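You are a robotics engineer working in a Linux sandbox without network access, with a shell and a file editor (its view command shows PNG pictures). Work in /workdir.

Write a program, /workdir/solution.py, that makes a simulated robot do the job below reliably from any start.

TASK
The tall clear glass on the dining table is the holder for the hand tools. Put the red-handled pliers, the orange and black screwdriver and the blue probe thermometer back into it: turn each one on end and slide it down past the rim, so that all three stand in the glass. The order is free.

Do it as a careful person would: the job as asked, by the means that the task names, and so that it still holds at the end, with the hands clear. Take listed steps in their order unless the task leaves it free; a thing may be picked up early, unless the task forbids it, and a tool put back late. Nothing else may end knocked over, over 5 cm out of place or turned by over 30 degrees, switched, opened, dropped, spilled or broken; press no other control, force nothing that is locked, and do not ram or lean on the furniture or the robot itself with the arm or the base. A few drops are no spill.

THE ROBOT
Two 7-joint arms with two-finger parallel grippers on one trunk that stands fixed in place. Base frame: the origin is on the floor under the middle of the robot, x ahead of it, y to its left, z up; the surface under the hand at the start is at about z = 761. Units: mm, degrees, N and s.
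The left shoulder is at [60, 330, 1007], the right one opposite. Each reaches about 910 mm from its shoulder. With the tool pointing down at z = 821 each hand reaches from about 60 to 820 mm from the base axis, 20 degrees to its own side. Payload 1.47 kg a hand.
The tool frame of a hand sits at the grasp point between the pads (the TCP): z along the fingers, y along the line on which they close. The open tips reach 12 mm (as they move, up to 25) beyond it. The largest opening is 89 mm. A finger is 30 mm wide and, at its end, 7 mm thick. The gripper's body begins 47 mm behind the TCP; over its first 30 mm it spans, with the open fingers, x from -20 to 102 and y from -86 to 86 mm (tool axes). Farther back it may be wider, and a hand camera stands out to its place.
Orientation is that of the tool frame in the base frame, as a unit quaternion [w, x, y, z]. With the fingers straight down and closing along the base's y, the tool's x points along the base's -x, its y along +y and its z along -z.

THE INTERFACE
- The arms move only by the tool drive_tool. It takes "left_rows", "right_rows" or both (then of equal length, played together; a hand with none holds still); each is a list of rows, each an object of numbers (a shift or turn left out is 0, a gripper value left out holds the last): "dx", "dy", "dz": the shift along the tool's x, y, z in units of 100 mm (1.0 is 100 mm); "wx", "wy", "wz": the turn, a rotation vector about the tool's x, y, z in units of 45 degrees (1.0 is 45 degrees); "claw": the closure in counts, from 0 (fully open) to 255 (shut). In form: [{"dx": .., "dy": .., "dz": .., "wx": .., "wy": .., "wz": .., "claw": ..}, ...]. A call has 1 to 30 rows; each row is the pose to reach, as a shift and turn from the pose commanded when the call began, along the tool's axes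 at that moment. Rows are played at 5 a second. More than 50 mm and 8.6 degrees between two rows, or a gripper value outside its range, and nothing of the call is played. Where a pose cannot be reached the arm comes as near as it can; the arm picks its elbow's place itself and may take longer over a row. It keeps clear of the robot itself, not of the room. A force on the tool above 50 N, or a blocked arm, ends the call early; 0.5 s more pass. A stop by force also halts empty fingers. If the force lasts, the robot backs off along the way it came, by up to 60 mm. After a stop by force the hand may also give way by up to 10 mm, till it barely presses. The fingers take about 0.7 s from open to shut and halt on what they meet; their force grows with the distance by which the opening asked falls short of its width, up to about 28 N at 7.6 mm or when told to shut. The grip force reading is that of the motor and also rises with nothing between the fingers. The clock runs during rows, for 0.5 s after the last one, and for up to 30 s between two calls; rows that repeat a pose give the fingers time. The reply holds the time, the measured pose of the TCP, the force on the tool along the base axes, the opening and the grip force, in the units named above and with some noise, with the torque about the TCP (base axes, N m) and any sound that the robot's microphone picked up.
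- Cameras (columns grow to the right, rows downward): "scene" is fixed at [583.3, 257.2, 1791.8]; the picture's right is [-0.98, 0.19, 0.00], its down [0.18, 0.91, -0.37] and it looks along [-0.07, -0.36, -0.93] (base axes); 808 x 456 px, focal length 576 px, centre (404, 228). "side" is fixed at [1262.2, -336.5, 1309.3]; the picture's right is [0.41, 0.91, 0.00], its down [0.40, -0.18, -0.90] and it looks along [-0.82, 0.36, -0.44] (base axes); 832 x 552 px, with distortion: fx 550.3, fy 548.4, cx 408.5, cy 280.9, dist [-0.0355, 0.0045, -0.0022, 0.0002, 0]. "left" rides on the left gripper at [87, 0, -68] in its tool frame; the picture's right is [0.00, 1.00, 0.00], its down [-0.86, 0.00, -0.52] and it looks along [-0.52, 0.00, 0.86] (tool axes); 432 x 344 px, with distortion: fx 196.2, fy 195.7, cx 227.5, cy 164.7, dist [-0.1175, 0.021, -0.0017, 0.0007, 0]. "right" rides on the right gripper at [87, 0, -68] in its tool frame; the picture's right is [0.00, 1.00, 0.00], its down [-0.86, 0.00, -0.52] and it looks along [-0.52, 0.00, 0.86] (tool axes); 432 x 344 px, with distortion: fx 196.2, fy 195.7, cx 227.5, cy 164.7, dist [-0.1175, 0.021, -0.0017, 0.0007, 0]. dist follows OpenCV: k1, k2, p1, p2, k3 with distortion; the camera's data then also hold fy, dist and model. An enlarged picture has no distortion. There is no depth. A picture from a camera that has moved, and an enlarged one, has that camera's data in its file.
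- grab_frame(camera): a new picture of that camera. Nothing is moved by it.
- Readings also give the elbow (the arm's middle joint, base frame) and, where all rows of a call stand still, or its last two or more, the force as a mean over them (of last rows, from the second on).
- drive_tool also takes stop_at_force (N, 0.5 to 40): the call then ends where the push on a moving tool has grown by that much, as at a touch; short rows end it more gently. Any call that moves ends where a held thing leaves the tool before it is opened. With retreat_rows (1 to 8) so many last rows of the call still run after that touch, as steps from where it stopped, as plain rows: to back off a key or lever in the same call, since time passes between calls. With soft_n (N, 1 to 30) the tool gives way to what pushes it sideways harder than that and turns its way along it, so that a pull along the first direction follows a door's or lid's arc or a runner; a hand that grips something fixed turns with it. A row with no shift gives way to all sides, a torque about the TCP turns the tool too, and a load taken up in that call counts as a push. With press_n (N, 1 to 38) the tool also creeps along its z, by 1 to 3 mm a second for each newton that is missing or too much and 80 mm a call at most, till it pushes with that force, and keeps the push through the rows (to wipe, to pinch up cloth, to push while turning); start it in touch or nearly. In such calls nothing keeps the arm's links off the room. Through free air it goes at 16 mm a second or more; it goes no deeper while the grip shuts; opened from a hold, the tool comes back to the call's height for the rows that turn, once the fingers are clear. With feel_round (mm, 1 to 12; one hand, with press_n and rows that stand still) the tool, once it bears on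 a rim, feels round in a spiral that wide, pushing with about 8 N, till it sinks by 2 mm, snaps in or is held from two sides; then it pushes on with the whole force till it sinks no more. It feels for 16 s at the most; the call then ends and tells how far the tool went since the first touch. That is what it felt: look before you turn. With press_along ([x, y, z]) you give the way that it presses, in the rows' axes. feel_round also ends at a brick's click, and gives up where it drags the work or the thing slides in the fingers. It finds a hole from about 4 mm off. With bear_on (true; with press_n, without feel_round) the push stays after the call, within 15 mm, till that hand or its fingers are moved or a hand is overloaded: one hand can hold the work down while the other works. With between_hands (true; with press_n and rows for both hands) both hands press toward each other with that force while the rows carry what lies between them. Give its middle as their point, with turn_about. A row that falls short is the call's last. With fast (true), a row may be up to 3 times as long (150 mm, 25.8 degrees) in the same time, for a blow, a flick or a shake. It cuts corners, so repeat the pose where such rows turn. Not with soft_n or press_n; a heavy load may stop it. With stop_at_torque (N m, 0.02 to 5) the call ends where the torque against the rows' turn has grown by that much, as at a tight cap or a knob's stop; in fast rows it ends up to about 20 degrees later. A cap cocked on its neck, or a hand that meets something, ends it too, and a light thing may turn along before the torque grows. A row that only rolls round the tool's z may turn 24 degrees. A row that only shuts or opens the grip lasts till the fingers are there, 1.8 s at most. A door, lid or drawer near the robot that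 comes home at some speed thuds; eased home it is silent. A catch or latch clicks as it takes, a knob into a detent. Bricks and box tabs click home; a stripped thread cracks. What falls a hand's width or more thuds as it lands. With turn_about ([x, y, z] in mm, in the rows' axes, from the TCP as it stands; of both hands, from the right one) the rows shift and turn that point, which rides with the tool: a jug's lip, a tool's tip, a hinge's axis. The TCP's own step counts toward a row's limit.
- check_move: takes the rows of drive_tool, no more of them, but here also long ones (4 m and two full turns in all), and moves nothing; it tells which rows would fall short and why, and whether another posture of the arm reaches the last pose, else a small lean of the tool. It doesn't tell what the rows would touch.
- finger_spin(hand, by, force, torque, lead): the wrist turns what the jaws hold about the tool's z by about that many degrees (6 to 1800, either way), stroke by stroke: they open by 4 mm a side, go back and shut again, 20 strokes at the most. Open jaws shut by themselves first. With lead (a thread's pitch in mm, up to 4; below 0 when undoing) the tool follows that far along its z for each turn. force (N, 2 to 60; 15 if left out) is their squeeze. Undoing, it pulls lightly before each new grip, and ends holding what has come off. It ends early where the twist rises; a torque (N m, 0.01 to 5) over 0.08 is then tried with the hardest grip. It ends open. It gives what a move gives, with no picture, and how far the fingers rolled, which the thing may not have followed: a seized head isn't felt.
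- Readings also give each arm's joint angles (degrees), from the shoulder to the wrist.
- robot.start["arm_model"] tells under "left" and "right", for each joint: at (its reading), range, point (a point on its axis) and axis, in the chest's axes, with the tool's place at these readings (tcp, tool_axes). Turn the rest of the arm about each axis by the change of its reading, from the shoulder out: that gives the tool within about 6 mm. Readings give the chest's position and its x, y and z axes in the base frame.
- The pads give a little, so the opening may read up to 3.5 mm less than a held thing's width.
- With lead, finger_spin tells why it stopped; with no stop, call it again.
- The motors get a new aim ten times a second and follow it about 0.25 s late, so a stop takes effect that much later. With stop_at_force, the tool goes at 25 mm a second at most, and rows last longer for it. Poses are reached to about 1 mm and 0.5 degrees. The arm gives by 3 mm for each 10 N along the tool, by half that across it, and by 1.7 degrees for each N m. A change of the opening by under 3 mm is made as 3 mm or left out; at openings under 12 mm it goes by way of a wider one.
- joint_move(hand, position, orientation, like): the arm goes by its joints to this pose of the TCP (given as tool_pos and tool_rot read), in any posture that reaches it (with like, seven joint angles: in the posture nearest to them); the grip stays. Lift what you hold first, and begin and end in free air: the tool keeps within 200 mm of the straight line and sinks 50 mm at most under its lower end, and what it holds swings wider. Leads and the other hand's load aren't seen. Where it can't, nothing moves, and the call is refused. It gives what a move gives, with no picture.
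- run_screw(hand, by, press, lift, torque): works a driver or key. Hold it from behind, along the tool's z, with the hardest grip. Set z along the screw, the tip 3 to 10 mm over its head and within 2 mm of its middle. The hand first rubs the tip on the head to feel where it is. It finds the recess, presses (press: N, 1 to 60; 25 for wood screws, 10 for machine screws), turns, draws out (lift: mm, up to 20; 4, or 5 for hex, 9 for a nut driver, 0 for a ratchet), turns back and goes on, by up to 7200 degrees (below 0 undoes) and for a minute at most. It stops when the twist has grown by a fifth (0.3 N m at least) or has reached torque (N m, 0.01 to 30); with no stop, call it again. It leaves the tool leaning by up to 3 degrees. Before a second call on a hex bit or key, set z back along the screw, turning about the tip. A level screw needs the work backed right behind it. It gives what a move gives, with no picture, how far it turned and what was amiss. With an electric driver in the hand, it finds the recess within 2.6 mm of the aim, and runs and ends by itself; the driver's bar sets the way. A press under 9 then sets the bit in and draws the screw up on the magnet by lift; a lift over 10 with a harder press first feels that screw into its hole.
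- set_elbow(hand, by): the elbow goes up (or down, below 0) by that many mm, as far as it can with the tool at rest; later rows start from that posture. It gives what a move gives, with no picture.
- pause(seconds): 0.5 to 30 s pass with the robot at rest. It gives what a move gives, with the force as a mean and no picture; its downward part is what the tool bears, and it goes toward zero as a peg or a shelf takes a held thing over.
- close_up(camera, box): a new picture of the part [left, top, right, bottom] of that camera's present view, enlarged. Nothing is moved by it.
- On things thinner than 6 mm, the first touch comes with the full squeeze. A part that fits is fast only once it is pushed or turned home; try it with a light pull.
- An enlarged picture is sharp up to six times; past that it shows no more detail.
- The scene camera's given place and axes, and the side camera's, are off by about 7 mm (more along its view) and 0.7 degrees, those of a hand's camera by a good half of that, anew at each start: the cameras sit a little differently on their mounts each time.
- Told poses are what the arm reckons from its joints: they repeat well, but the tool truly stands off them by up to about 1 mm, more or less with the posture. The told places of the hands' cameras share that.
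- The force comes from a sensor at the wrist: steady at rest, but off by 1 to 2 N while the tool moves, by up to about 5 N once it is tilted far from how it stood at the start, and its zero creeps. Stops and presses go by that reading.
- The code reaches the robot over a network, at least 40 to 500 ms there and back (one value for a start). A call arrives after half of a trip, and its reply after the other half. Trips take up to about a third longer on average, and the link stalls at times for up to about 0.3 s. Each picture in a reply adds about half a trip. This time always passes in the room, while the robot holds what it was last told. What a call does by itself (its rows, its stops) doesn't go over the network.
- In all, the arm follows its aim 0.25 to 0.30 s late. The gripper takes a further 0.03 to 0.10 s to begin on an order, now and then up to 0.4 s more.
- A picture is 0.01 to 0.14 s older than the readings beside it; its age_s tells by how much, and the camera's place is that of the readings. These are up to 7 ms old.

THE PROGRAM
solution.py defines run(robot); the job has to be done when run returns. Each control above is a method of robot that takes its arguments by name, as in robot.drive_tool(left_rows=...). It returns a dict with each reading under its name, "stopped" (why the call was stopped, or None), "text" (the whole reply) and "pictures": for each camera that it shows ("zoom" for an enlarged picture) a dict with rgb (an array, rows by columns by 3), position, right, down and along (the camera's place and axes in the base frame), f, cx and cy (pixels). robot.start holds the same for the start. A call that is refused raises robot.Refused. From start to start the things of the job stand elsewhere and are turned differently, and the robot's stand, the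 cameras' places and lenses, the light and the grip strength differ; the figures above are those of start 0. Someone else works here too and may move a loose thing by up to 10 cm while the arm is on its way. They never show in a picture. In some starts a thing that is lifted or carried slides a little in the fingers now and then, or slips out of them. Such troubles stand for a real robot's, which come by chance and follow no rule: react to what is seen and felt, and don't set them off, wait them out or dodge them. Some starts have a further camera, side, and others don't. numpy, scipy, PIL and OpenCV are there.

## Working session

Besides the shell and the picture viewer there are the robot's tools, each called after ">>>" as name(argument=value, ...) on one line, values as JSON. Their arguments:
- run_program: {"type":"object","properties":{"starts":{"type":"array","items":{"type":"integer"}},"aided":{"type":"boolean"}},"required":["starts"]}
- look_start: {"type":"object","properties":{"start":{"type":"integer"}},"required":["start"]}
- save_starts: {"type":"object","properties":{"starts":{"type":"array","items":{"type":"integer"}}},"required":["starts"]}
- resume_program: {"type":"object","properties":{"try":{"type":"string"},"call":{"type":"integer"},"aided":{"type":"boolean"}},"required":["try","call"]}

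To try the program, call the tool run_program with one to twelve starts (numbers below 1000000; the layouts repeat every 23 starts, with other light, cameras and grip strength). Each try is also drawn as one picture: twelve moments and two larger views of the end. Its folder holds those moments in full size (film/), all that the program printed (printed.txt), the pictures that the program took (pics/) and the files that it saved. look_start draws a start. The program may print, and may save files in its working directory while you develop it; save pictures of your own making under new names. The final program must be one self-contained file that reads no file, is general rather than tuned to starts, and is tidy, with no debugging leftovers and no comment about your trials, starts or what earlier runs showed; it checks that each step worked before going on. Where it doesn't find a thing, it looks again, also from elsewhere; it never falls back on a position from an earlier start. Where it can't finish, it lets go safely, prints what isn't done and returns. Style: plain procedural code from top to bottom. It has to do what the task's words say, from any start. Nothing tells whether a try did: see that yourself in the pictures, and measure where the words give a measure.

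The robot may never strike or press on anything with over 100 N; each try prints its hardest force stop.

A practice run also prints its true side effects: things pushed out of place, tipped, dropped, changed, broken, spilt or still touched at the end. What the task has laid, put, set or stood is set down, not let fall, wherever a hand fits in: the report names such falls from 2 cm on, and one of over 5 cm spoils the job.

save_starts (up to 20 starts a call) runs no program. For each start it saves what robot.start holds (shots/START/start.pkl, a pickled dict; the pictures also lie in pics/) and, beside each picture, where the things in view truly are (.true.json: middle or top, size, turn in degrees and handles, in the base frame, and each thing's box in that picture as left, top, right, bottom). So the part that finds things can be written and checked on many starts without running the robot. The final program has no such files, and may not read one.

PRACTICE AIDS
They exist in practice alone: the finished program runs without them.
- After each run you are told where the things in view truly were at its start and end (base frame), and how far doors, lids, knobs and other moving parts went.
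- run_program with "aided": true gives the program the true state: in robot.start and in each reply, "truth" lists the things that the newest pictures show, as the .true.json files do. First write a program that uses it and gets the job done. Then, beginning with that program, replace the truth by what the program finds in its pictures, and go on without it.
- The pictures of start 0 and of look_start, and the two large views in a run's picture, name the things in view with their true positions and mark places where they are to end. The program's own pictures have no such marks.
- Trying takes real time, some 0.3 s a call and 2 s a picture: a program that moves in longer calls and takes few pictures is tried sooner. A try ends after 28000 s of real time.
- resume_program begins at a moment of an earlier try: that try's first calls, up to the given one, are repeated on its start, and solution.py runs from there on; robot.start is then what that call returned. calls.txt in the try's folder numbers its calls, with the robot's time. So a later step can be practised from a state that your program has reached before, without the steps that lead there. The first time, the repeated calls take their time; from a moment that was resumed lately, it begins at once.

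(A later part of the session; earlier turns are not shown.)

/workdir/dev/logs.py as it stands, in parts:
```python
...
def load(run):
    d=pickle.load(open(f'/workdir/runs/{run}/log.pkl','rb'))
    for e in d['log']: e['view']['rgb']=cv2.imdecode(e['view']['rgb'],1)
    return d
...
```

```bash
cd /workdir/dev && cat p1_arm.py p2_plan.py
```

```text
import cv2
import numpy as np
from scipy import ndimage, optimize
from scipy.spatial.distance import cdist
from scipy.spatial.transform import Rotation

HANDS = ("left", "right")
UP = np.array([0.0, 0.0, 1.0])
TABLE_Z = 761.0

# The glass: height, thickness of its bottom, radii (mm).
GLASS_HEIGHT, GLASS_FLOOR = 150.0, 8.0
GLASS_DEPTH = GLASS_HEIGHT - GLASS_FLOOR
RIM_RADIUS, FOOT_RADIUS = 38.5, 30.0


def chain(stations, colour, side=0.0, step=6.0):
    """Balls (x, y, z, radius) with a colour along stations (x, y, radius) of a tool's part."""
    x, y, radius = np.array(stations, float).T
    at = np.linspace(x[0], x[-1], max(2, round((x[-1] - x[0]) / step) + 1))
    return [((a, side * np.interp(a, x, y), 0.0, np.interp(a, x, radius)), colour) for a in at]


# A tool's frame has its origin at the rear end, x towards the tip and z towards the side it lies on.
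# height: of its axis over the table; grip: where to hold it for the glass; balance: where to hold it to lay it elsewhere.
PLIER_HANDLE = [(7, 20.7, 7.2), (40, 20.7, 7.5), (70, 18.5, 7.8), (95, 15.0, 8.8)]
TOOLS = {
    "pliers": dict(
        length=174.0, width=56.0, height=8.0, grip=20.0, balance=(70.0,), gap=1.0,
        parts=chain(PLIER_HANDLE, "red", 1) + chain(PLIER_HANDLE, "red", -1)
        + chain([(112, 0, 12), (150, 0, 12), (167, 0, 7)], "steel", step=11)),
    "screwdriver": dict(
        length=204.0, width=33.0, height=15.5, grip=30.0, balance=(50.0, 35.0), gap=4.0,
        parts=chain([(14, 0, 14.5), (16, 0, 15.5)], "orange") + chain([(32, 0, 16), (55, 0, 16), (72, 0, 14)], "black")
        + chain([(88, 0, 12.5), (93, 0, 12.5)], "orange") + chain([(108, 0, 3), (201, 0, 3)], "steel", step=8)),
    "thermometer": dict(
        length=215.0, width=32.0, height=8.0, grip=34.0, balance=(55.0,), gap=1.0,
        parts=chain([(8, 8, 8), (92, 8, 8)], "blue", 1) + chain([(8, 8, 8), (92, 8, 8)], "blue", -1)
        + chain([(103, 0, 2), (213, 0, 2)], "steel", step=8)),
}
BALLS = {name: np.array([ball for ball, _ in tool["parts"]]) for name, tool in TOOLS.items()}

# The hand behind its fingers as balls in the tool frame, and the robot's own stand in the base frame.
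HAND_BALLS = np.array([(0, 56, -45, 26), (0, -56, -45, 26), (0, 0, -70, 30), (0, 35, -90, 38), (0, -35, -90, 38),
                       (45, 0, -72, 26), (82, 0, -70, 28), (0, 0, -140, 48), (-42, 0, -125, 28),
                       (0, 0, -195, 48), (0, 0, -247, 52)], float)
STAND_BALLS = np.array([(-90, 0, z, 45) for z in range(780, 1700, 60)]
                       + [(60, y, 660, 120) for y in range(-420, 421, 70)], float)

# Where each tool's axis is to pass the rim and the floor of the glass, ahead of and left of its middle as the hand sees it.
SEATS = {"pliers": ((15, 0), (2, 0)), "screwdriver": ((4, 0), (-11, 0)), "thermometer": ((-19, 0), (-16, 9))}
# Grips for the glass as (lean of the fingers towards the tip, camera towards the tip or away from it), with their cost.
# The heavy pliers stay put only if the pads lie squarely on their handles.
LIGHT_GRIPS = {(10, 1): 0.4, (20, 1): 0.0, (32, 1): 0.3, (42, 1): 1.2, (10, -1): 0.4}
GRIPS = {"pliers": {(2, 1): 0.2, (2, -1): 0.0}, "screwdriver": LIGHT_GRIPS, "thermometer": LIGHT_GRIPS}
HOVER = 80.0  # height from which the hand goes down to a lying tool
OVER_RIM = 22.0  # how high the tip passes over the rim
STAND_OFF = 80.0  # how far before the glass a tool is brought upright
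DETOUR_COST = 3.5  # what a straight plan may cost beyond the best, before laying the tool elsewhere is weighed
FULL_OPENING = 88.7
CHAIR_HEIGHT = 300.0  # over the table

# Maps of the table: the corner and cell size (mm), and the number of cells along x and y.
MAP_CORNER, MAP_CELL, MAP_SHAPE = np.array([0.0, -750.0]), 2.5, (520, 720)


# ---------------------------------------------------------------- geometry

def unit(v):
    return v / np.linalg.norm(v, axis=-1, keepdims=True)


def level(angle):
    """The level direction at this angle (radians) from the base's x."""
    return np.array([np.cos(angle), np.sin(angle), 0.0])


def bearing(v):
    return np.arctan2(v[1], v[0])


def frame(origin, x, z):
    """The pose with this origin and x axis, and with its z axis as near to z as can be."""
    x = unit(np.asarray(x, float))
    y = unit(np.cross(z, x))
    pose = np.eye(4)
    pose[:3] = np.stack([x, y, np.cross(x, y), origin], 1)
    return pose


def step(shift=(0, 0, 0), turn=(0, 0, 0)):
    """The pose made of a shift (mm) and a rotation vector (degrees)."""
    pose = np.eye(4)
    pose[:3, :3] = Rotation.from_rotvec(turn, degrees=True).as_matrix()
    pose[:3, 3] = shift
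    return pose


def shifted(pose, shift):
    pose = pose.copy()
    pose[:3, 3] += shift
    return pose


def carried(pose, points):
    """Points, or balls with their radius, taken from the frame of a pose (or of many) to the base frame."""
    points = np.asarray(points, float)
    moved = points[..., :3] @ np.swapaxes(pose[..., :3, :3], -1, -2) + pose[..., None, :3, 3]
    extra = np.broadcast_to(points[..., 3:], moved.shape[:-1] + (points.shape[-1] - 3,))
    return np.concatenate([moved, extra], -1)


def apart(a, b):
    """Distance (mm) and angle (degrees) between two poses."""
    turn = Rotation.from_matrix(a[:3, :3].T @ b[:3, :3]).magnitude()
    return np.linalg.norm(a[:3, 3] - b[:3, 3]), np.degrees(turn)


def lying(job, name, x, y, yaw):
    """The pose of a tool that lies on the table with its rear end at x, y."""
    return frame([x, y, job["table"] + TOOLS[name]["height"]], level(yaw), -UP)


def tip_of(name, pose):
    return pose[:3, 3] + TOOLS[name]["length"] * pose[:3, 0]


# ---------------------------------------------------------------- the arms' kinematics

def about_z(angle):
    c, s, o = np.cos(angle), np.sin(angle), np.zeros_like(angle)
    return np.stack([c, -s, o, s, c, o, o, o, o + 1], -1).reshape(np.shape(angle) + (3, 3))


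def about_y(angle):
    c, s, o = np.cos(angle), np.sin(angle), np.zeros_like(angle)
    return np.stack([c, o, s, o, o + 1, o, -s, o, c], -1).reshape(np.shape(angle) + (3, 3))


def measure_arm(start, hand):
    """Link vectors of an arm with all joints at zero, where its axes lie along z and y in turn."""
    model = start["arm_model"][hand]
    undo, points, signs = np.eye(4), [], []
    for axis, point, angle in zip(model["axis"], model["point"], model["at"]):
        points.append(carried(undo, [point])[0])
        signs.append(np.sign((undo[:3, :3] @ axis).sum()))
        undo = undo @ step(point, -angle * unit(np.array(axis))) @ step(-np.array(point))
    flat = np.array([1, 0, 1])
    low, high = np.array(model["range"]).T
    return dict(shoulder=points[0] + start["chest position"], signs=np.array(signs),
                upper=(points[3] - points[0]) * flat, fore=(points[5] - points[3]) * flat,
                hand=(carried(undo, [model["tcp"]])[0] - points[5]) * flat,
                axes=np.round(undo[:3, :3] @ np.array(model["tool_axes"]).T),
                low=np.maximum(low, [-175, -110, -175, 0, -175, -80, -175]),
                high=np.minimum(high, [175, 110, 175, 170, 175, 150, 175]))


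def forward(arm, joints):
    """Tool poses, elbows and wrists for rows of joint angles."""
    q = np.radians(np.atleast_2d(joints) * arm["signs"]).T
    upper = about_z(q[0]) @ about_y(q[1]) @ about_z(q[2])
    fore = upper @ about_y(q[3])
    hand = fore @ about_z(q[4]) @ about_y(q[5])
    elbow = arm["shoulder"] + upper @ arm["upper"]
    wrist = elbow + fore @ arm["fore"]
    pose = np.tile(np.eye(4), (len(elbow), 1, 1))
    pose[:, :3, :3] = hand @ about_z(q[6]) @ arm["axes"]
    pose[:, :3, 3] = wrist + hand @ arm["hand"]
    return pose, elbow, wrist


def straight_elbow(arm):
    """The elbow's angle (radians) with the arm stretched."""
    return np.arctan2(arm["upper"][0], arm["upper"][2]) - np.arctan2(arm["fore"][0], arm["fore"][2])


def inverse(arm, pose):
    """Postures that reach a pose: for each angle of the last joint, the others follow in closed form."""
    q7 = np.radians(np.arange(-174.0, 175.0, 2.0))
    hand = pose[:3, :3] @ arm["axes"].T @ about_z(-q7)
    span = pose[:3, 3] - hand @ arm["hand"] - arm["shoulder"]
    a, b = np.linalg.norm(arm["upper"]), np.linalg.norm(arm["fore"])
    cosine = ((span ** 2).sum(1) - a * a - b * b) / (2 * a * b)
    q4 = np.arccos(np.clip(cosine, -1, 1)) + straight_elbow(arm)
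    in_fore = about_y(-q4) @ arm["upper"] + arm["fore"]
    in_hand = np.einsum("nji,nj->ni", hand, span)
    sine = -in_hand[:, 1] / in_fore[:, 0]
    valid = (abs(cosine) < 1) & (abs(sine) < 1)
    q7, hand, q4, in_fore, in_hand, sine = (np.concatenate([v[valid]] * 2) for v in (q7, hand, q4, in_fore, in_hand, sine))
    q5 = np.where(np.arange(len(sine)) < len(sine) / 2, np.arcsin(sine), np.pi - np.arcsin(sine))
    q6 = np.arctan2(in_fore[:, 0] * np.cos(q5), in_fore[:, 2]) - np.arctan2(in_hand[:, 0], in_hand[:, 2])
    upper = hand @ about_y(-q6) @ about_z(-q5) @ about_y(-q4)
    found = [np.stack([np.arctan2(k * upper[:, 1, 2], k * upper[:, 0, 2]), k * np.arccos(np.clip(upper[:, 2, 2], -1, 1)),
                       np.arctan2(k * upper[:, 2, 1], -k * upper[:, 2, 0]), q4, q5, q6, q7], 1) for k in (1, -1)]
    joints = (np.degrees(np.vstack(found)) * arm["signs"] + 180) % 360 - 180
    usable = ((joints > arm["low"] + 5) & (joints < arm["high"] - 5)).all(1) & (abs(joints[:, 2]) < 120)
    return joints[usable & (joints[:, 3] > np.degrees(straight_elbow(arm)) + 8)]


def arm_balls(arm, joints):
    """Tool poses, and balls that cover hand and links, for rows of joint angles."""
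    pose, elbow, wrist = forward(arm, joints)
    links = [wrist + k * (elbow - wrist) for k in (0, 0.25, 0.5, 0.75, 1)] + [(elbow + arm["shoulder"]) / 2]
    links = np.concatenate([np.stack(links, 1), np.full((len(pose), len(links), 1), 65.0)], -1)
    return pose, np.concatenate([carried(pose, HAND_BALLS), links], 1)


def finger_reach(opening):
    """How far the finger tips stand out beyond the TCP: they swing on an arc as they close."""
    return np.sqrt(55.0 ** 2 - (opening / 2 - 8.9) ** 2) - 30.0


def finger_balls(opening):
    tip = finger_reach(opening)
    return np.array([(x, side * (opening / 2 + r - 0.5), tip - back, r) for side in (1, -1)
                     for back, r, across in ((4, 4.5, (-11, -4, 4, 11)), (15, 6, (-9, 0, 9)), (30, 9, (-7, 7))) for x in across])


# ---------------------------------------------------------------- what is in the way

def other(hand):
    return HANDS[1 - HANDS.index(hand)]


def glass_balls(job):
    if job["glass"] is None:
        return np.zeros((0, 4))
    heights = np.linspace(20, GLASS_HEIGHT - 20, 7)
    radii = np.interp(heights, [0, GLASS_HEIGHT], [FOOT_RADIUS, RIM_RADIUS]) + 2
    wall = [(*job["glass"], job["table"] + h, r) for h, r in zip(heights, radii)]
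    rim = [(*(rim_centre(job) + RIM_RADIUS * level(a)), 4) for a in np.linspace(0, 2 * np.pi, 16, endpoint=False)]
    return np.array(wall + rim)


def rim_centre(job):
    return np.array([*job["glass"], job["table"] + GLASS_HEIGHT])


def obstacles(job, but=None):
    """Balls that cover the stand, the glass and the tools other than one."""
    tools = [carried(pose, BALLS[name]) for name, pose in job["tools"].items() if name != but]
    return np.vstack([STAND_BALLS, glass_balls(job)] + tools)


def gap_between(balls, others):
    """The least gap between each set of balls and the others."""
    flat = balls.reshape(-1, 4)
    gaps = (cdist(flat[:, :3], others[:, :3]) - others[:, 3]).min(1) - flat[:, 3]
    return gaps.reshape(balls.shape[:-1]).min(-1)


def over_table(job, balls):
    return (balls[..., 2] - balls[..., 3]).min(-1) - job["table"]


def map_value(chart, points):
    cells = np.round((points[..., :2] - MAP_CORNER) / MAP_CELL).astype(int)
    return chart[cells[..., 0].clip(0, chart.shape[0] - 1), cells[..., 1].clip(0, chart.shape[1] - 1)]


def trespass(job, balls):
    """How far low parts stand out over the table's edge, where the chairs are."""
    beyond = balls[..., 3] - map_value(job["roaming"], balls)
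    low = job["table"] + CHAIR_HEIGHT - balls[..., 2] + balls[..., 3]
    return np.maximum(np.minimum(beyond, low), 0).max(-1)


def below(value, limit):
    """A cost that is nothing from the limit on, and one at zero."""
    return (np.maximum(limit - value, 0) / limit) ** 2


# ---------------------------------------------------------------- choosing postures and paths

def strain(arm, joints):
    """The cost of postures by how near they are to limits, to a stretched arm or to a twisted one."""
    margins = np.minimum(joints - arm["low"], arm["high"] - joints)
    bend = joints[:, 3] - np.degrees(straight_elbow(arm))
    return (3 * below(margins, 25).sum(1) + 6 * below(bend, 32)
            + 0.6 * (joints[:, 2] / 90) ** 2 + 0.3 * (joints[:, 4] / 90) ** 2)


def postures(job, hand, poses, others):
    """The cheapest run of postures through these poses, as (cost, postures), or None."""
    arm = job["arms"][hand]
    totals, runs = np.zeros(1), [[]]
    for pose in poses:
        joints = inverse(arm, pose)
        if not len(joints):
            return None
        costs = np.tile(strain(arm, joints)[:, None] / len(poses), (1, len(runs))) + totals
        if runs[0]:
            change = abs(joints[:, None] - np.array([run[-1] for run in runs])).max(-1)
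            costs += np.where(change < 60, (change / 50) ** 2, np.inf)
        best = np.argsort(costs.min(1))[:36:3]
        balls = arm_balls(arm, joints[best])[1]
        links = balls[:, len(HAND_BALLS):]
        room = np.minimum(gap_between(links, others), over_table(job, links))
        extra = np.where(room > 10, 3 * below(room, 70) + (trespass(job, balls) / 70) ** 2, np.inf)
        totals = costs[best].min(1) + extra / len(poses)
        runs = [runs[costs[i].argmin()] + [joints[i]] for i in best]
    return (totals.min(), runs[totals.argmin()]) if np.isfinite(totals.min()) else None


def path_cost(job, hand, stops, others):
    """The cost of going through these postures by the joints, or infinity if something is in the way."""
    arm = job["arms"][hand]
    legs = [np.linspace(a, b, 2 + int(abs(b - a).max() / 4)) for a, b in zip(stops, stops[1:])]
    pose, balls = arm_balls(arm, np.vstack(legs))
    ends = carried(pose, [(0, 30, 0, 28), (0, -30, 0, 28)])
    overhang = 0.0
    if job["held"] and job["held"]["hand"] == hand:
        load = carried(pose @ job["held"]["in_hand"], BALLS[job["held"]["name"]][::2])
        ends = np.concatenate([ends, load], 1)
        overhang = below(map_value(job["area"], load[:, len(load[0]) // 2]), 100).mean()
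    balls = np.concatenate([balls, ends], 1)
    room = np.minimum(gap_between(balls, others), over_table(job, balls))
    if room.min() < min(10, room[0] - 2, room[-1] - 2):
        return np.inf
    length = sum(abs(b - a).max() for a, b in zip(stops, stops[1:])) / 200
    length += np.linalg.norm(np.diff(pose[:, :3, 3], axis=0), axis=1).sum() / 600
    near = below(room, 60)
    return length + 8 * near.mean() + 4 * near.max() + (trespass(job, balls).max() / 70) ** 2 + 2 * overhang


def find_path(job, hand, goal):
    """Postures to pass on the way to the goal, or None."""
    arm, begin = job["arms"][hand], joints_of(job, hand)
    idle = arm_balls(job["arms"][other(hand)], joints_of(job, other(hand)))[1][0]
    others = np.vstack([obstacles(job, job["held"] and job["held"]["name"]), idle])
    best = [begin, begin + (goal - begin) / 3, goal - (goal - begin) / 3, goal]
    cost = path_cost(job, hand, best, others)
    chance = np.random.default_rng(0)
    for attempt in range(400):
        if attempt >= 120 and np.isfinite(cost):
            break
        spread = chance.choice([4, 10, 20]) if np.isfinite(cost) else 30
        nudge = chance.normal(0, spread, 7) * chance.choice([0, 1], 7)
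        stops = list(best)
        for k in ([1], [2], [1, 2])[attempt % 3]:
            stops[k] = np.clip(stops[k] + nudge, arm["low"] + 6, arm["high"] - 6)
        new_cost = path_cost(job, hand, stops, others) if min(q[3] for q in stops[1:3]) > 32 else np.inf
        if new_cost < cost - 0.02:
            best, cost = stops, new_cost
    return best[1:] if np.isfinite(cost) else None


# ---------------------------------------------------------------- choosing grips

def make_grip(name, at, lean, side, roll=0.0):
    """The hand's pose in a tool's frame: fingers leaning towards the tip, camera on the tip's side if side is 1."""
    tool = TOOLS[name]
    gap = 1.0 if roll else tool["gap"]
    sine, cosine = np.sin(np.radians(abs(roll))), np.cos(np.radians(roll))
    depth = (tool["height"] - gap - (tool["width"] / 2 + 7) * sine) / cosine - 15 * np.sin(np.radians(abs(lean)))
    return (step((at, 0, 0), (roll, 0, 0)) @ step((0, 0, depth), (0, lean, 0))
            @ step((0, 0, -finger_reach(tool["width"])), (0, 0, 0 if side > 0 else 180)))


def hover_over(pose, grip, height=HOVER):
    """The hand's pose before it goes down to this grip on a lying tool."""
    return shifted(pose @ grip, height * unit(np.cross(pose[:3, 0], (pose @ grip)[:3, 1])) * -np.sign(grip[0, 0]))


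def reach_for(job, hand, name, pose, grip, others):
    """Cost, hover posture and finger opening for taking or laying down a tool with this grip, or None."""
    down, hover = pose @ grip, hover_over(pose, grip)
    found = postures(job, hand, [down, hover], others)
    if found is None:
        return None
    way = np.stack([shifted(down, k * (hover - down)[:3, 3]) for k in (0, 0.15, 0.3, 0.6, 1)])
    room = gap_between(carried(way, HAND_BALLS), others).min()
    width, best = TOOLS[name]["width"], None
    for side in (11, 8, 5):
        spare = min(side, gap_between(carried(way, finger_balls(width + 2 * side)), others).min())
        if best is None or spare > best[0]:
            best = spare, width + 2 * side
    if room < 4 or best[0] < 0.5:
        return None
    return found[0] + 3 * below(room, 35) + 3 * below(best[0], 8), found[1][1], best[1]


def standing(job, name, heading, foot, slope, height):
    """The pose of a tool on end, with the side it lay on towards the heading and its tip so high over the glass's floor.

    foot is the tip's place from the glass's middle and slope the tool's lean, both ahead and to the left.
    """
    across = np.stack([level(heading), level(heading + np.pi / 2)])
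    tip = np.array([*job["glass"], job["table"] + GLASS_FLOOR + height]) + np.asarray(foot) @ across
    along = -unit(UP + np.asarray(slope) @ across)
    return frame(tip - TOOLS[name]["length"] * along, along, level(heading))


def slide(job, name, heading, seat, back, height):
    """A tool's pose on its way down: leaning back by so much over the rim, then upright, and at last as in its seat."""
    at_rim, foot = np.array(seat, float)
    slope = (at_rim - foot) / GLASS_DEPTH * np.clip(1.3 * (1 - height / GLASS_DEPTH), 0, 1)
    slope[0] -= back * np.clip(3 * height / GLASS_DEPTH - 2, 0, 1)
    return standing(job, name, heading, foot, slope, height)


def way_in(job, hand, name, grip, heading, others):
    """Cost, first posture and lean back for sliding a tool into the glass with this grip and heading, or None."""
    ways = []
    for back in (0.0, 0.15):
        down, half, above = (slide(job, name, heading, SEATS[name], back, h) @ grip for h in (0, 90, GLASS_DEPTH + OVER_RIM))
        found = postures(job, hand, [down, half, above, shifted(above, -STAND_OFF * level(heading))], others)
        if found:
            ways.append((found[0] + 4 * back, found[1][-1], back))
            if found[0] < 1.5:
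                break
    return min(ways, key=lambda way: way[0], default=None)


def ways_in(job, name, others):
    """For each hand and lean of the fingers, the best way into the glass as (cost, heading, posture)."""
    ways = {}
    for hand in HANDS:
        for kind, grip_cost in GRIPS[name].items():
            grip = make_grip(name, TOOLS[name]["grip"], *kind)
            for swing in range(-40, 41, 10):
                heading = job["heading"] + np.radians(swing)
                found = way_in(job, hand, name, grip, heading, others)
                cost = found and found[0] + grip_cost + (swing / 16) ** 2
                if found and cost < ways.get((hand, kind), [np.inf])[0]:
                    ways[hand, kind] = cost, heading, found[1]
    return ways


def direct_plans(job, name, pose, ways, others):
    """Plans that take a lying tool straight to the glass, the cheapest first."""
    plans = []
    for (hand, kind), (cost, heading, _) in ways.items():
        grip = make_grip(name, TOOLS[name]["grip"], *kind)
        found = reach_for(job, hand, name, pose, grip, others)
        if found:
            plans.append(dict(cost=cost + found[0], hand=hand, grip=grip, posture=found[1], opening=found[2],
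                              heading=heading, rest=None, lean=kind))
    return sorted(plans, key=lambda plan: plan["cost"])


def any_grips(job, name, others):
    """Plans that only take a tool up, the cheapest first."""
    plans = []
    rolls = (0, -10, 10, -20, 20) if name == "screwdriver" else (0,)
    for hand in HANDS:
        for at in TOOLS[name]["balance"]:
            for lean in (-50, -40, -30, -15, -1, 1, 15, 30, 40, 50):
                for roll in rolls:
                    grip = make_grip(name, at, lean, np.sign(lean), roll)
                    found = reach_for(job, hand, name, job["tools"][name], grip, others)
                    if found:
                        plans.append(dict(cost=found[0] + (lean / 45) ** 2 + (roll / 16) ** 2, hand=hand, grip=grip,
                                          posture=found[1], opening=found[2], lean=(at, lean, roll)))
    return sorted(plans, key=lambda plan: plan["cost"])


def resting_places(job, name, ways, others):
    """Free places on the table from which a tool goes easily to the glass, as (cost, pose), the cheapest first."""
    now = job["tools"][name]
    places = []
    for x in np.arange(300, 800, 50):
        for y in np.arange(-400, 750, 50):
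            for yaw in np.radians(np.arange(0, 360, 30)):
                pose = lying(job, name, *(np.array([x, y]) - 60 * level(yaw)[:2]), yaw)
                balls = carried(pose, BALLS[name][::3])
                edge, free = map_value(job["area"], balls).min(), map_value(job["bare"], balls).min()
                if edge < 50 or free < 30:
                    continue
                room = gap_between(balls, others)
                if room > 35:
                    carry = np.linalg.norm(pose[:3, 3] - now[:3, 3]) / 400 + apart(pose, now)[1] / 150
                    places.append((carry + 3 * below(room, 110) + 3 * below(edge, 130) + 2 * below(free, 70), pose))
    good_ways = dict(sorted(ways.items(), key=lambda way: way[1][0])[:3])
    rated = []
    for cost, pose in sorted(places, key=lambda place: place[0])[:400]:
        plans = direct_plans(job, name, pose, good_ways, others)
        if plans:
            rated.append((cost + plans[0]["cost"], pose))
    return sorted(rated, key=lambda place: place[0])


def choose_plan(job, name):
    """How to take a tool: straight to the glass or, if that is awkward, first to a better place on the table."""
    others = obstacles(job, name)
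    ways = ways_in(job, name, np.vstack([STAND_BALLS, glass_balls(job)]))
    plans = direct_plans(job, name, job["tools"][name], ways, others)[:1]
    if not ways or (plans and plans[0]["cost"] < min(way[0] for way in ways.values()) + DETOUR_COST):
        return plans[0] if plans else None
    grips = any_grips(job, name, others)
    grips = [plan for hand in HANDS for plan in [p for p in grips if p["hand"] == hand][:4]]
    for cost, pose in resting_places(job, name, ways, others)[:40]:
        for plan in grips:
            found = reach_for(job, plan["hand"], name, pose, plan["grip"], others)
            if found:
                turn = abs(found[1] - plan["posture"]).max() / 150
                plans.append(dict(plan, cost=plan["cost"] + found[0] + cost + turn + 1, rest=pose))
    return min(plans, key=lambda plan: plan["cost"], default=None)


def choose_heading(job):
    """The side from which all tools go in: one that suits both arms, or else the arm that reaches the glass."""
    others = np.vstack([STAND_BALLS, glass_balls(job)])
    grip = make_grip("screwdriver", TOOLS["screwdriver"]["grip"], 20, 1)
    outward, rated = bearing(job["glass"]), []
    for heading in outward + np.radians(np.arange(-50, 51, 5)):
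        found = [way_in(job, hand, "screwdriver", grip, heading, others) for hand in HANDS]
        costs = sorted(min(way[0], 6) if way else 7 for way in found)
        rated.append((2 * costs[0] + costs[1] + ((heading - outward) / 0.6) ** 2, heading))
    return min(rated)[1]
```

```bash
cd /workdir/dev && cat p3_move.py p4_cam.py truthjob.py proto_main.py logs.py common.py
```

```text
# ---------------------------------------------------------------- moving

def pose_of(job, hand):
    w, x, y, z = job["now"][hand + "_tool_rot"]
    pose = np.eye(4)
    pose[:3, :3] = Rotation.from_quat([x, y, z, w]).as_matrix()
    pose[:3, 3] = job["now"][hand + "_tool_pos"]
    return pose


def joints_of(job, hand):
    return np.array(job["now"][hand + "_joint angles"])


def opening_of(job, hand):
    return job["now"][hand + "_width"]


def call(job, control, **arguments):
    """Use a control of the robot and keep its readings; None if it is refused."""
    robot = job["robot"]
    try:
        reply = getattr(robot, control)(**arguments)
    except robot.Refused as refusal:
        print(f"{control} was refused: {refusal}")
        return None
    job["now"].update(reply)
    if reply.get("stopped"): print("   STOPPED", control, reply["stopped"])  # DBG
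    for key in reply:  # DBG
        if "sound" in key or "hear" in key: print("   SOUND", key, reply[key])  # DBG
    return reply


def rows_through(origin, poses, mm, degrees):
    """Rows for drive_tool that lead from the origin through the poses, in steps of at most this size."""
    rows, last = [], origin
    for pose in poses:
        distance, angle = apart(last, pose)
        count = int(np.ceil(max(distance / mm, angle / degrees, 1)))
        turn = Rotation.from_matrix(last[:3, :3].T @ pose[:3, :3]).as_rotvec(degrees=True)
        for k in np.arange(1, count + 1) / count:
            rows.append(shifted(last @ step(turn=k * turn), k * (pose - last)[:3, 3]))
        last = pose
    return rows


def as_rows(origin, poses):
    rows = []
    for pose in np.linalg.inv(origin) @ np.array(poses):
        values = [*(pose[:3, 3] / 100), *(Rotation.from_matrix(pose[:3, :3]).as_rotvec(degrees=True) / 45)]
        rows.append({key: float(value) for key, value in zip(("dx", "dy", "dz", "wx", "wy", "wz"), values)})
    return rows


def glide(job, hand, *poses, mm=20.0, degrees=5.0, **options):
    """Move the hand on straight lines through the poses; True if it got to the last without being stopped."""
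    path = rows_through(pose_of(job, hand), poses, mm, degrees)
    for first in range(0, len(path), 30):
        rows = as_rows(pose_of(job, hand), path[first:first + 30])
        reply = call(job, "drive_tool", **{hand + "_rows": rows}, **options)
        if reply is None or reply["stopped"]:
            return False
    distance, angle = apart(pose_of(job, hand), poses[-1])
    if not (distance < 5 and angle < 3): print("   SHORT", distance, angle, joints_of(job, hand))  # DBG
    return distance < 5 and angle < 3


def can_glide(job, hand, *poses):
    """Whether the arm, as it stands, can follow these poses."""
    origin = pose_of(job, hand)
    rows = as_rows(origin, rows_through(origin, poses, 40, 15))
    reply = call(job, "check_move", **{hand + "_rows": rows[-30:]})
    if reply is not None and "fall short" in reply["text"]: print("   CHECK", reply["text"])  # DBG
    return reply is not None and not any("would fall short" in key for key in reply)


def travel(job, hand, goal):
    """Go to a posture by the joints, round whatever is in the way; True if the arm got there."""
    arm = job["arms"][hand]
    path = find_path(job, hand, goal)
    if path is None:
        print(f"There is no clear way for the {hand} arm.")
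        return False
    last = joints_of(job, hand)
    for k in (1, 0):
        before = path[k - 1] if k else last
        if np.linalg.norm(unit(path[k] - before + 1e-6) - unit(path[k + 1] - path[k] + 1e-6)) < 0.01:
            del path[k]
    for stop in path:
        for joints in np.linspace(last, stop, 2 + int(abs(stop - last).max() / 70))[1:]:
            pose = forward(arm, joints)[0][0]
            x, y, z, w = Rotation.from_matrix(pose[:3, :3]).as_quat()
            reply = call(job, "joint_move", hand=hand, position=pose[:3, 3].tolist(),
                         orientation=[float(w), float(x), float(y), float(z)], like=joints.tolist())
            if reply is None:
                poses = forward(arm, np.linspace(last, joints, 9)[1:])[0]
                if not (can_glide(job, hand, *poses) and glide(job, hand, *poses, mm=30, degrees=8)):
                    return False
                print("   glided; joints off by", joints_of(job, hand) - joints)  # DBG
            elif reply["stopped"]:
                return False
            last = joints
    return True


def set_opening(job, hand, opening):
    """Drive the fingers to this opening (mm); 0 shuts them with their full force."""
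    claw = int(np.clip(round(255 * (1 - opening / FULL_OPENING)), 0, 255))
    call(job, "drive_tool", **{hand + "_rows": [{"claw": claw}] * 3})
    return opening_of(job, hand)


# ---------------------------------------------------------------- cameras

def make_view(camera, picture):
    """A picture with its camera's told pose (x right, y down, z ahead) and lens."""
    told = frame(picture["position"], picture["right"], picture["along"])
    lens = np.array([picture["f"], picture.get("fy", picture["f"])]), np.array([picture["cx"], picture["cy"]])
    return dict(camera=camera, rgb=np.asarray(picture["rgb"], np.uint8), told=told, focal=lens[0], centre=lens[1],
                dist=np.array(picture.get("dist", np.zeros(5)), float))


def eye_of(job, view):
    """Where the camera of a view truly stood."""
    return view["told"] @ job["askew"][view["camera"]]


def project(job, view, points):
    """Pixels (column, row) of points; those behind the camera or far aside land outside the picture."""
    eye = eye_of(job, view)
    local = (np.asarray(points, float)[..., :3] - eye[:3, 3]) @ eye[:3, :3]
    x, y = np.moveaxis(local[..., :2] / np.maximum(local[..., 2:], 1e-3), -1, 0)
    k1, k2, p1, p2, k3 = view["dist"]
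    r2 = np.minimum(x * x + y * y, 4)
    radial = 1 + r2 * (k1 + r2 * (k2 + r2 * k3))
    bent = np.stack([x * radial + 2 * p1 * x * y + p2 * (r2 + 2 * x * x), y * radial + p1 * (r2 + 2 * y * y) + 2 * p2 * x * y], -1)
    return np.clip(bent * view["focal"] + view["centre"] - 0.5, -2e4, 2e4)


def local_rays(view, pixels):
    """Directions of pixels in the camera's own frame."""
    bent = (np.asarray(pixels, float).reshape(-1, 1, 2) + 0.5 - view["centre"]) / view["focal"]
    until = (cv2.TERM_CRITERIA_COUNT, 20, 0)
    flat = cv2.undistortPointsIter(bent, np.eye(3), view["dist"], None, None, until).reshape(-1, 2)
    return unit(np.column_stack([flat, np.ones(len(flat))]))


def on_level(eye, rays, z):
    """Where a camera's rays meet the level z."""
    rays = rays @ eye[:3, :3].T
    return eye[:3, 3] + rays * ((z - eye[2, 3]) / np.minimum(rays[:, 2], -1e-3))[:, None]


def sample(image, pixels):
    """An image's values at pixels of any shape; nothing outside it."""
    flat = np.float32(pixels).reshape(-1, 2)
    rows = np.pad(flat, ((0, -len(flat) % 1024), (0, 0))).reshape(-1, 1024, 2)
    values = cv2.remap(image, rows, None, cv2.INTER_LINEAR)
    return values.reshape((-1,) + image.shape[2:])[:len(flat)].reshape(pixels.shape[:-1] + image.shape[2:])


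def in_picture(view, pixels):
    height, width = view["rgb"].shape[:2]
    return (pixels[..., 0] > 1) & (pixels[..., 0] < width - 2) & (pixels[..., 1] > 1) & (pixels[..., 1] < height - 2)


def robot_balls(job):
    """Balls that cover both arms as they stand, fingers included."""
    balls = []
    for hand in HANDS:
        balls += [arm_balls(job["arms"][hand], joints_of(job, hand))[1][0],
                  carried(pose_of(job, hand), finger_balls(opening_of(job, hand)))]
    return balls


def look(job, camera, balls=None):
    """A new view from a camera, enlarged to these balls if any are given; None if they are out of its sight."""
    if balls is None:
        reply = call(job, "grab_frame", camera=camera)
    else:
        whole = dict(job["first"][camera])
        if camera in HANDS:
            whole["told"] = pose_of(job, camera) @ job["mounts"][camera]
        balls = np.asarray(balls, float)
        outline = balls[:, None, :3] + balls[:, None, 3:] * np.vstack([np.eye(3), -np.eye(3)])
        pixels = project(job, whole, outline.reshape(-1, 3))
        if in_picture(whole, pixels).mean() < 0.4:
            return None
        size = np.array(whole["rgb"].shape[1::-1])
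        low, high = np.maximum(pixels.min(0), 0), np.minimum(pixels.max(0) + 1, size)
        reply = call(job, "close_up", camera=camera, box=[int(v) for v in (*low, *high)])
    if reply is None:
        return None
    view = make_view(camera, reply["pictures"][camera if balls is None else "zoom"])
    view["robot"] = robot_balls(job)
    job["log"].append(dict(view=view, label=job.get("label"), now={k: v for k, v in job["now"].items() if k not in ("pictures", "text")}, held=job["held"]))  # DBG
    return view


def viewpoints(job, hand, eye, target, rolls, others):
    """(cost, posture) for each roll at which a hand's camera can look from eye at a target, with the hand up high."""
    found = []
    for roll in rolls:
        ahead = unit(target - eye)
        camera = frame(eye, np.cross(ahead, UP), ahead) @ step(turn=(0, 0, roll)) @ step(turn=(-8, 0, 0))
        pose = camera @ np.linalg.inv(job["mounts"][hand])
        balls = np.vstack([carried(pose, HAND_BALLS), carried(pose, finger_balls(FULL_OPENING))])
        if over_table(job, balls) < CHAIR_HEIGHT or gap_between(balls, others) < 50:
            continue
        reach = postures(job, hand, [pose], others)
        if reach:
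            found.append((reach[0] + 3 * below(gap_between(balls, others), 200), reach[1][0]))
    return found


def watch(job, hand, target, towards, distance, rolls=range(0, 360, 30), keep_off=()):
    """Take a hand to where its camera sees the target from about this direction and distance; True if it got there."""
    others = np.vstack([obstacles(job), *keep_off])
    rated = []
    for swing in (0, -20, 20, -40, 40, -60, 60):
        for rise in (42, 55, 68):
            for factor in (1.0, 1.25, 1.6):
                away = np.cos(np.radians(rise)) * level(towards + np.radians(swing)) + np.sin(np.radians(rise)) * UP
                extra = (swing / 35) ** 2 + ((rise - 42) / 30) ** 2 + 2 * (factor - 1)
                for cost, joints in viewpoints(job, hand, target + factor * distance * away, target, rolls, others):
                    rated.append((cost + extra + abs(joints - joints_of(job, hand)).max() / 250, joints))
    for _, joints in sorted(rated, key=lambda option: option[0])[:3]:
        if travel(job, hand, joints):
            return True
    return False


def idle_balls(job, hand):
    return arm_balls(job["arms"][hand], joints_of(job, hand))[1][0]


def side_of(hand):
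    return 1 if hand == "left" else -1


def set_up_cameras(job, start):
    job["first"] = {camera: make_view(camera, picture) for camera, picture in start["pictures"].items()}
    job["askew"] = {camera: np.eye(4) for camera in job["first"]}
    job["mounts"] = {hand: np.linalg.inv(pose_of(job, hand)) @ job["first"][hand]["told"] for hand in HANDS}
    for view in job["first"].values():
        view["robot"] = robot_balls(job)
NAMES={'pliers':'pliers','cross screwdriver':'screwdriver','probe thermometer':'thermometer'}
def true_pose(job,t):
    name=NAMES[t['name']];y=np.radians(t['yaw']);c=np.array(t['centre'][:2])-level(y)[:2]*TOOLS[name]['length']/2
    if name=='pliers': c=c+7.5*level(y+np.pi/2)[:2]
    return lying(job,name,c[0],c[1],y)
def hull_map(points):
    img=np.zeros(MAP_SHAPE,np.uint8)
    cv2.fillConvexPoly(img,cv2.convexHull(((np.array(points)[:,:2]-MAP_CORNER)/MAP_CELL)[:,::-1].astype(np.int32)),1)
    return (ndimage.distance_transform_edt(img)-ndimage.distance_transform_edt(1-img))*MAP_CELL
def truth_job(start,things):
    job=dict(now=dict(start),arms={h:measure_arm(start,h) for h in HANDS},table=TABLE_Z,tools={},held=None,glass=None)
    for t in things:
        if t['name'] in NAMES: job['tools'][NAMES[t['name']]]=true_pose(job,t)
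        if t['name']=='pint glass': job['glass']=np.array(t['centre'][:2])
    pts=[job['glass']]+[(p[:3,3]+90*p[:3,0])[:2] for p in job['tools'].values()]
    job['area']=hull_map(pts)+70; job['bare']=job['area']
    job['roaming']=hull_map(pts+[a['shoulder'][:2] for a in job['arms'].values()])+90
    return job


import pickle
def truths(job,label,r=None):
    r=r or job["now"]
    out={t["name"]:t for t in r["truth"] if "size" in t and t["name"][:3]!="kit"}
    if label: print(label, ' | '.join(f"{t['name'][:3]} {np.int32(t['centre'])} y{t['yaw']:.0f} t{t['tilt']} z{int(t['foot_top_z'][0])}" for t in out.values() if t['centre'][2]>790 or label=="rested"))
    return out

def sync(job,skip):
    for t in truths(job,None).values():
        if NAMES.get(t["name"]) in job["tools"] and NAMES[t["name"]] not in skip: job["tools"][NAMES[t["name"]]]=true_pose(job,t)
        if t["name"]=="pint glass": job["glass"]=np.array(t["centre"][:2])

def run(robot):
    np.set_printoptions(precision=1,suppress=True,linewidth=200)
    job=truth_job(robot.start,robot.start["truth"]);job["robot"]=robot;job["log"]=[]
    set_up_cameras(job,robot.start)
    try: go(job)
    finally:
        for e in job["log"]: e["view"]=dict(e["view"],rgb=cv2.imencode(".png",e["view"]["rgb"])[1])
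        pickle.dump(dict(start={k:v for k,v in robot.start.items()},log=job["log"]),open("log.pkl","wb"))

def go(job):
    robot=job["robot"]
    middle=np.mean([p[:3,3]+60*p[:3,0] for p in job["tools"].values()],0);out=bearing(middle);middle=middle+80*level(out)
    job["label"]="survey"
    for swing,rolls,dist in((25,(-30,0,30),600),(70,(60,90,120,-60,-90,-120),520)):
        for hand in HANDS:
            print("survey",hand,watch(job,hand,middle,out+np.pi-side_of(hand)*np.radians(swing),dist,rolls,[idle_balls(job,other(hand))]),pose_of(job,hand)[:3,3])
            look(job,hand)
    look(job,"scene")
    job["label"]="glass"
    for cam in job["first"]: look(job,cam,[(*rim_centre(job)-75*UP,110)]);look(job,cam,[(*rim_centre(job),60)])
    job["heading"]=choose_heading(job);done=set()
    for name in TOOLS:
      for k in range(4):
        job["label"]="table";look(job,"side");look(job,"scene");sync(job,done)
        plan=choose_plan(job,name)
        if plan is None: print("NO PLAN",name);break
        hand=plan["hand"];grip=plan["grip"];w=TOOLS[name]["width"];arm=job["arms"][hand]
        print(name,hand,plan["lean"],round(plan["cost"],1),plan["rest"] is None)
        keep=[arm_balls(arm,plan["posture"])[1][0],idle_balls(job,hand)]
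        if plan["rest"] is None:
            heading=plan["heading"];keep.append(arm_balls(arm,way_in(job,hand,name,grip,heading,STAND_BALLS)[1])[1][0])
        else: keep.append(arm_balls(arm,reach_for(job,hand,name,plan["rest"],grip,obstacles(job,name))[1])[1][0])
        ok=watch(job,other(hand),rim_centre(job)+40*UP-40*level(job["heading"]),job["heading"]+np.pi+side_of(hand)*np.radians(65),480,keep_off=keep)
        print("observer",ok,pose_of(job,other(hand))[:3,3])
        set_opening(job,hand,plan["opening"])
        if not travel(job,hand,plan["posture"]): return
        job["label"]="hover "+name;look(job,hand);sync(job,done);pose=job["tools"][name]
        look(job,other(hand),carried(pose,BALLS[name])+[0,0,0,25]);look(job,"scene",carried(pose,BALLS[name])+[0,0,0,25])
        down=pose@grip;hover=hover_over(pose,grip);up=unit((hover-down)[:3,3])
        glide(job,hand,hover,shifted(down,up*8))
        glide(job,hand,down,mm=3,stop_at_force=5)
        print("shut",set_opening(job,hand,0),job["now"][hand+"_finger_force"],job["now"][hand+"_force"])
        job["held"]=dict(hand=hand,name=name,in_hand=np.linalg.inv(grip))
        ok=glide(job,hand,hover,mm=10)
        if ok and plan["rest"] is not None:
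            rest=plan["rest"]
            f=reach_for(job,hand,name,rest,grip,obstacles(job,name))
            ok=travel(job,hand,f[1])
            if ok:
                job["label"]="rest "+name
                for cam in (*HANDS,"scene"): look(job,cam,carried(pose_of(job,hand)@np.linalg.inv(grip),BALLS[name])+[0,0,0,25])
                glide(job,hand,shifted(rest@grip,UP*8));glide(job,hand,rest@grip,mm=1.5,stop_at_force=3)
                set_opening(job,hand,f[2]);job["held"]=None;job["tools"][name]=rest
                glide(job,hand,hover_over(rest,grip));look(job,hand);truths(job,"rested")
                continue
        if ok:
            cost,q,back=way_in(job,hand,name,grip,heading,np.vstack([STAND_BALLS,glass_balls(job)]))
            ok=travel(job,hand,q)
        if not ok:
            print("LOST",opening_of(job,hand))
            if opening_of(job,hand)>5: return
            job["held"]=None;call(job,"pause",seconds=1);glide(job,hand,shifted(pose_of(job,hand),UP*40));continue
        S=lambda h:slide(job,name,heading,SEATS[name],back,h)@grip
        for lab in("staged","above"):
            P=pose_of(job,hand)@np.linalg.inv(grip);job["label"]=lab+" "+name
            for cam in (*HANDS,"scene"): look(job,cam,np.vstack([carried(P,BALLS[name])+[0,0,0,20],[(*rim_centre(job),60)]]))
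            sync(job,done|{name})
            if lab=="staged":
                print("expect centre",P[:3,3]+P[:3,0]*TOOLS[name]["length"]/2);truths(job,lab)
                glide(job,hand,S(GLASS_DEPTH+OVER_RIM))
        low=8 if name=="pliers" else -4
        ok=glide(job,hand,*[S(h) for h in (142,118,95,62,33,14)],mm=5,stop_at_force=4)
        ok2=ok and glide(job,hand,S(low),mm=1.2,stop_at_force=2.5)
        P=pose_of(job,hand)@np.linalg.inv(grip)
        print("down",ok,ok2,"tip",tip_of(name,P),job["now"][hand+"_force"])
        job["label"]="down "+name;look(job,"side",[(*rim_centre(job)-20*UP,140)]);truths(job,"down")
        set_opening(job,hand,w+12)
        job["held"]=None;job["tools"][name]=slide(job,name,heading,SEATS[name],back,0);done.add(name)
        glide(job,hand,pose_of(job,hand)@step((0,0,-70)),mm=10)
        glide(job,hand,shifted(pose_of(job,hand),UP*60-40*level(heading)))
        job["label"]="released "+name
        for cam in job["first"]: look(job,cam,[(*rim_centre(job)-20*UP,130)])
        truths(job,"released")
        break
import pickle,cv2,numpy as np,sys
def load(run):
    d=pickle.load(open(f'/workdir/runs/{run}/log.pkl','rb'))
    for e in d['log']: e['view']['rgb']=cv2.imdecode(e['view']['rgb'],1)
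    return d
def montage(ims,cols,H,out='/workdir/m0.png'):
    ims=[cv2.resize(im,(round(im.shape[1]*H/im.shape[0]),H),interpolation=cv2.INTER_AREA) for im in ims]
    rows=[np.hstack(ims[i:i+cols]) for i in range(0,len(ims),cols)];W=max(r.shape[1] for r in rows)
    cv2.imwrite(out,np.vstack([np.pad(r,((0,0),(0,W-r.shape[1]),(0,0))) for r in rows]))
def tag(rgb,t):
    im=np.ascontiguousarray(rgb[:,:,::-1]);cv2.putText(im,t,(3,16),0,.55,(0,255,0),2);return im
if __name__=='__main__':
    d=load(sys.argv[1]);keys=sys.argv[4:]
    montage([tag(e['view']['rgb'],f"{i} {e['label']} {e['view']['camera']}") for i,e in enumerate(d['log']) if any(k in f"{e['label']} {e['view']['camera']}" or k==str(i) for k in keys)],int(sys.argv[2]),int(sys.argv[3]))
import json,pickle,glob,numpy as np
def start(s): return pickle.load(open(f'/workdir/shots/{s}/start.pkl','rb'))
def truth(s):
    th={}
    for f in glob.glob(f'/workdir/shots/{s}/pics/*.true.json'):
        for t in json.load(open(f))['things']: th[t['name']]=t
    return th
import cv2
def project(p,X):
    d=np.asarray(X,float)-p['position']
    z=np.maximum(d@p['along'],1e-3);x=d@p['right']/z;y=d@p['down']/z
    if 'dist' in p:
        k1,k2,p1,p2,k3=p['dist'];r2=np.minimum(x*x+y*y,4);k=1+r2*(k1+r2*(k2+r2*k3))
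        x,y=x*k+2*p1*x*y+p2*(r2+2*x*x),y*k+p1*(r2+2*y*y)+2*p2*x*y
    return np.stack([p['cx']+p['f']*x,p['cy']+p.get('fy',p['f'])*y],-1)
def sample(p,X,img=None):
    uv=project(p,X).astype(np.float32)-0.5
    return cv2.remap(p['rgb'] if img is None else img,uv[...,0],uv[...,1],cv2.INTER_LINEAR)
```

```bash
cd /workdir && python3 dev/logs.py 008_start14 4 344 survey glass && python3 - <<'E'
import sys;sys.path.insert(0,'dev')
from logs import *
d=load('008_start14')
for i,e in enumerate(d['log']): print(i,e['label'],e['view']['camera'],e['view']['rgb'].shape,np.round(e['view']['focal'][0]),np.round(e['view']['told'][:3,3]), round(e['now']['time_s'],1))
E
```

```text
0 survey left (344, 432, 3) 196.0 [ 432.  260. 1263.] 4.5
1 survey right (344, 432, 3) 196.0 [ 380. -134. 1263.] 9.6
2 survey left (344, 432, 3) 196.0 [ 571.  303. 1197.] 14.7
3 survey right (344, 432, 3) 196.0 [ 595. -259. 1196.] 17.2
4 survey scene (456, 808, 3) 564.0 [ 795.   29. 1810.] 17.2
5 glass scene (456, 808, 3) 2196.0 [ 795.   29. 1810.] 17.2
6 glass scene (456, 808, 3) 3096.0 [ 795.   29. 1810.] 17.2
7 glass right (343, 432, 3) 620.0 [ 594. -259. 1196.] 17.2
8 glass right (343, 432, 3) 959.0 [ 594. -259. 1196.] 17.2
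9 glass left (343, 432, 3) 1094.0 [ 571.  303. 1197.] 17.2
10 glass left (343, 432, 3) 1710.0 [ 571.  303. 1197.] 17.2
11 glass side (550, 832, 3) 2944.0 [ 366.  749. 1342.] 17.2
12 glass side (550, 832, 3) 4982.0 [ 366.  749. 1342.] 17.2
13 table side (552, 832, 3) 555.0 [ 366.  749. 1342.] 17.2
14 table scene (456, 808, 3) 564.0 [ 795.   29. 1810.] 17.2
15 hover pliers right (344, 432, 3) 196.0 [626. -74. 929.] 28.7
16 hover pliers left (343, 432, 3) 910.0 [ 493.  173. 1272.] 28.7
17 hover pliers scene (456, 808, 3) 2274.0 [ 795.   29. 1810.] 28.7
18 staged pliers left (343, 432, 3) 687.0 [ 493.  174. 1272.] 43.5
19 staged pliers right (343, 432, 3) 334.0 [ 595. -135. 1176.] 43.5
20 staged pliers scene (456, 808, 3) 1862.0 [ 795.   29. 1810.] 43.5
21 above pliers left (343, 432, 3) 889.0 [ 493.  174. 1272.] 46.6
22 above pliers right (343, 432, 3) 321.0 [ 672. -118. 1176.] 46.6
23 above pliers scene (456, 808, 3) 3096.0 [ 795.   29. 1810.] 46.6
24 down pliers side (550, 832, 3) 2197.0 [ 366.  749. 1342.] 57.9
25 released pliers scene (456, 808, 3) 1917.0 [ 795.   29. 1810.] 64.0
26 released pliers right (343, 432, 3) 296.0 [ 588. -136. 1096.] 64.0
27 released pliers left (343, 432, 3) 810.0 [ 493.  174. 1272.] 64.0
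28 released pliers side (550, 832, 3) 2369.0 [ 366.  749. 1342.] 64.0
29 table side (552, 832, 3) 555.0 [ 366.  749. 1342.] 64.0
30 table scene (456, 808, 3) 564.0 [ 795.   29. 1810.] 64.0
31 hover screwdriver left (344, 432, 3) 196.0 [790. 100. 961.] 80.3
32 hover screwdriver right (343, 432, 3) 1422.0 [ 630. -458. 1271.] 80.3
33 hover screwdriver scene (456, 808, 3) 2569.0 [ 795.   29. 1810.] 80.3
34 rest screwdriver left (343, 432, 3) 253.0 [700. 234. 960.] 95.8
35 rest screwdriver right (343, 432, 3) 1714.0 [ 630. -458. 1271.] 95.8
36 rest screwdriver scene (456, 808, 3) 2937.0 [ 795.   29. 1810.] 95.8
37 rest screwdriver left (344, 432, 3) 196.0 [701. 234. 960.] 104.0
38 table side (552, 832, 3) 555.0 [ 366.  749. 1342.] 104.0
39 table scene (456, 808, 3) 564.0 [ 795.   29. 1810.] 104.0
40 hover screwdriver left (344, 432, 3) 196.0 [700. 129. 966.] 117.7
41 hover screwdriver right (343, 432, 3) 1760.0 [ 629. -458. 1271.] 117.7
42 hover screwdriver scene (456, 808, 3) 3184.0 [ 795.   29. 1810.] 117.7
43 staged screwdriver left (343, 432, 3) 224.0 [ 553. -145. 1057.] 132.0
44 staged screwdriver right (343, 432, 3) 646.0 [ 629. -459. 1271.] 132.0
45 staged screwdriver scene (456, 808, 3) 1679.0 [ 795.   29. 1810.] 132.0
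46 above screwdriver left (343, 432, 3) 216.0 [ 631. -127. 1058.] 135.0
47 above screwdriver right (343, 432, 3) 856.0 [ 629. -459. 1271.] 135.0
48 above screwdriver scene (456, 808, 3) 2824.0 [ 795.   29. 1810.] 135.0
49 down screwdriver side (550, 832, 3) 2197.0 [ 366.  749. 1342.] 147.9
50 released screwdriver scene (456, 808, 3) 1917.0 [ 795.   29. 1810.] 154.0
51 released screwdriver right (343, 432, 3) 873.0 [ 629. -459. 1271.] 154.0
52 released screwdriver left (343, 432, 3) 322.0 [ 544. -146.  998.] 154.0
53 released screwdriver side (550, 832, 3) 2369.0 [ 366.  749. 1342.] 154.0
54 table side (552, 832, 3) 555.0 [ 366.  749. 1342.] 154.0
55 table scene (456, 808, 3) 564.0 [ 795.   29. 1810.] 154.0
56 hover thermometer right (344, 432, 3) 196.0 [553.  25. 963.] 168.9
57 hover thermometer left (343, 432, 3) 568.0 [ 493.  172. 1273.] 168.9
58 hover thermometer scene (456, 808, 3) 2622.0 [ 795.   29. 1810.] 168.9
59 staged thermometer left (343, 432, 3) 555.0 [ 493.  173. 1273.] 189.6
60 staged thermometer right (343, 432, 3) 221.0 [ 542. -138. 1063.] 189.6
61 staged thermometer scene (456, 808, 3) 1626.0 [ 795.   29. 1810.] 189.6
62 above thermometer left (343, 432, 3) 526.0 [ 493.  172. 1273.] 192.5
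63 above thermometer right (343, 432, 3) 213.0 [ 618. -121. 1064.] 192.5
64 above thermometer scene (456, 808, 3) 2705.0 [ 795.   29. 1810.] 192.5
65 down thermometer side (550, 832, 3) 2197.0 [ 366.  749. 1342.] 205.8
66 released thermometer scene (456, 808, 3) 1917.0 [ 795.   29. 1810.] 212.3
67 released thermometer right (343, 432, 3) 342.0 [ 515. -152.  979.] 212.3
68 released thermometer left (343, 432, 3) 906.0 [ 493.  172. 1273.] 212.3
69 released thermometer side (550, 832, 3) 2369.0 [ 366.  749. 1342.] 212.3
```

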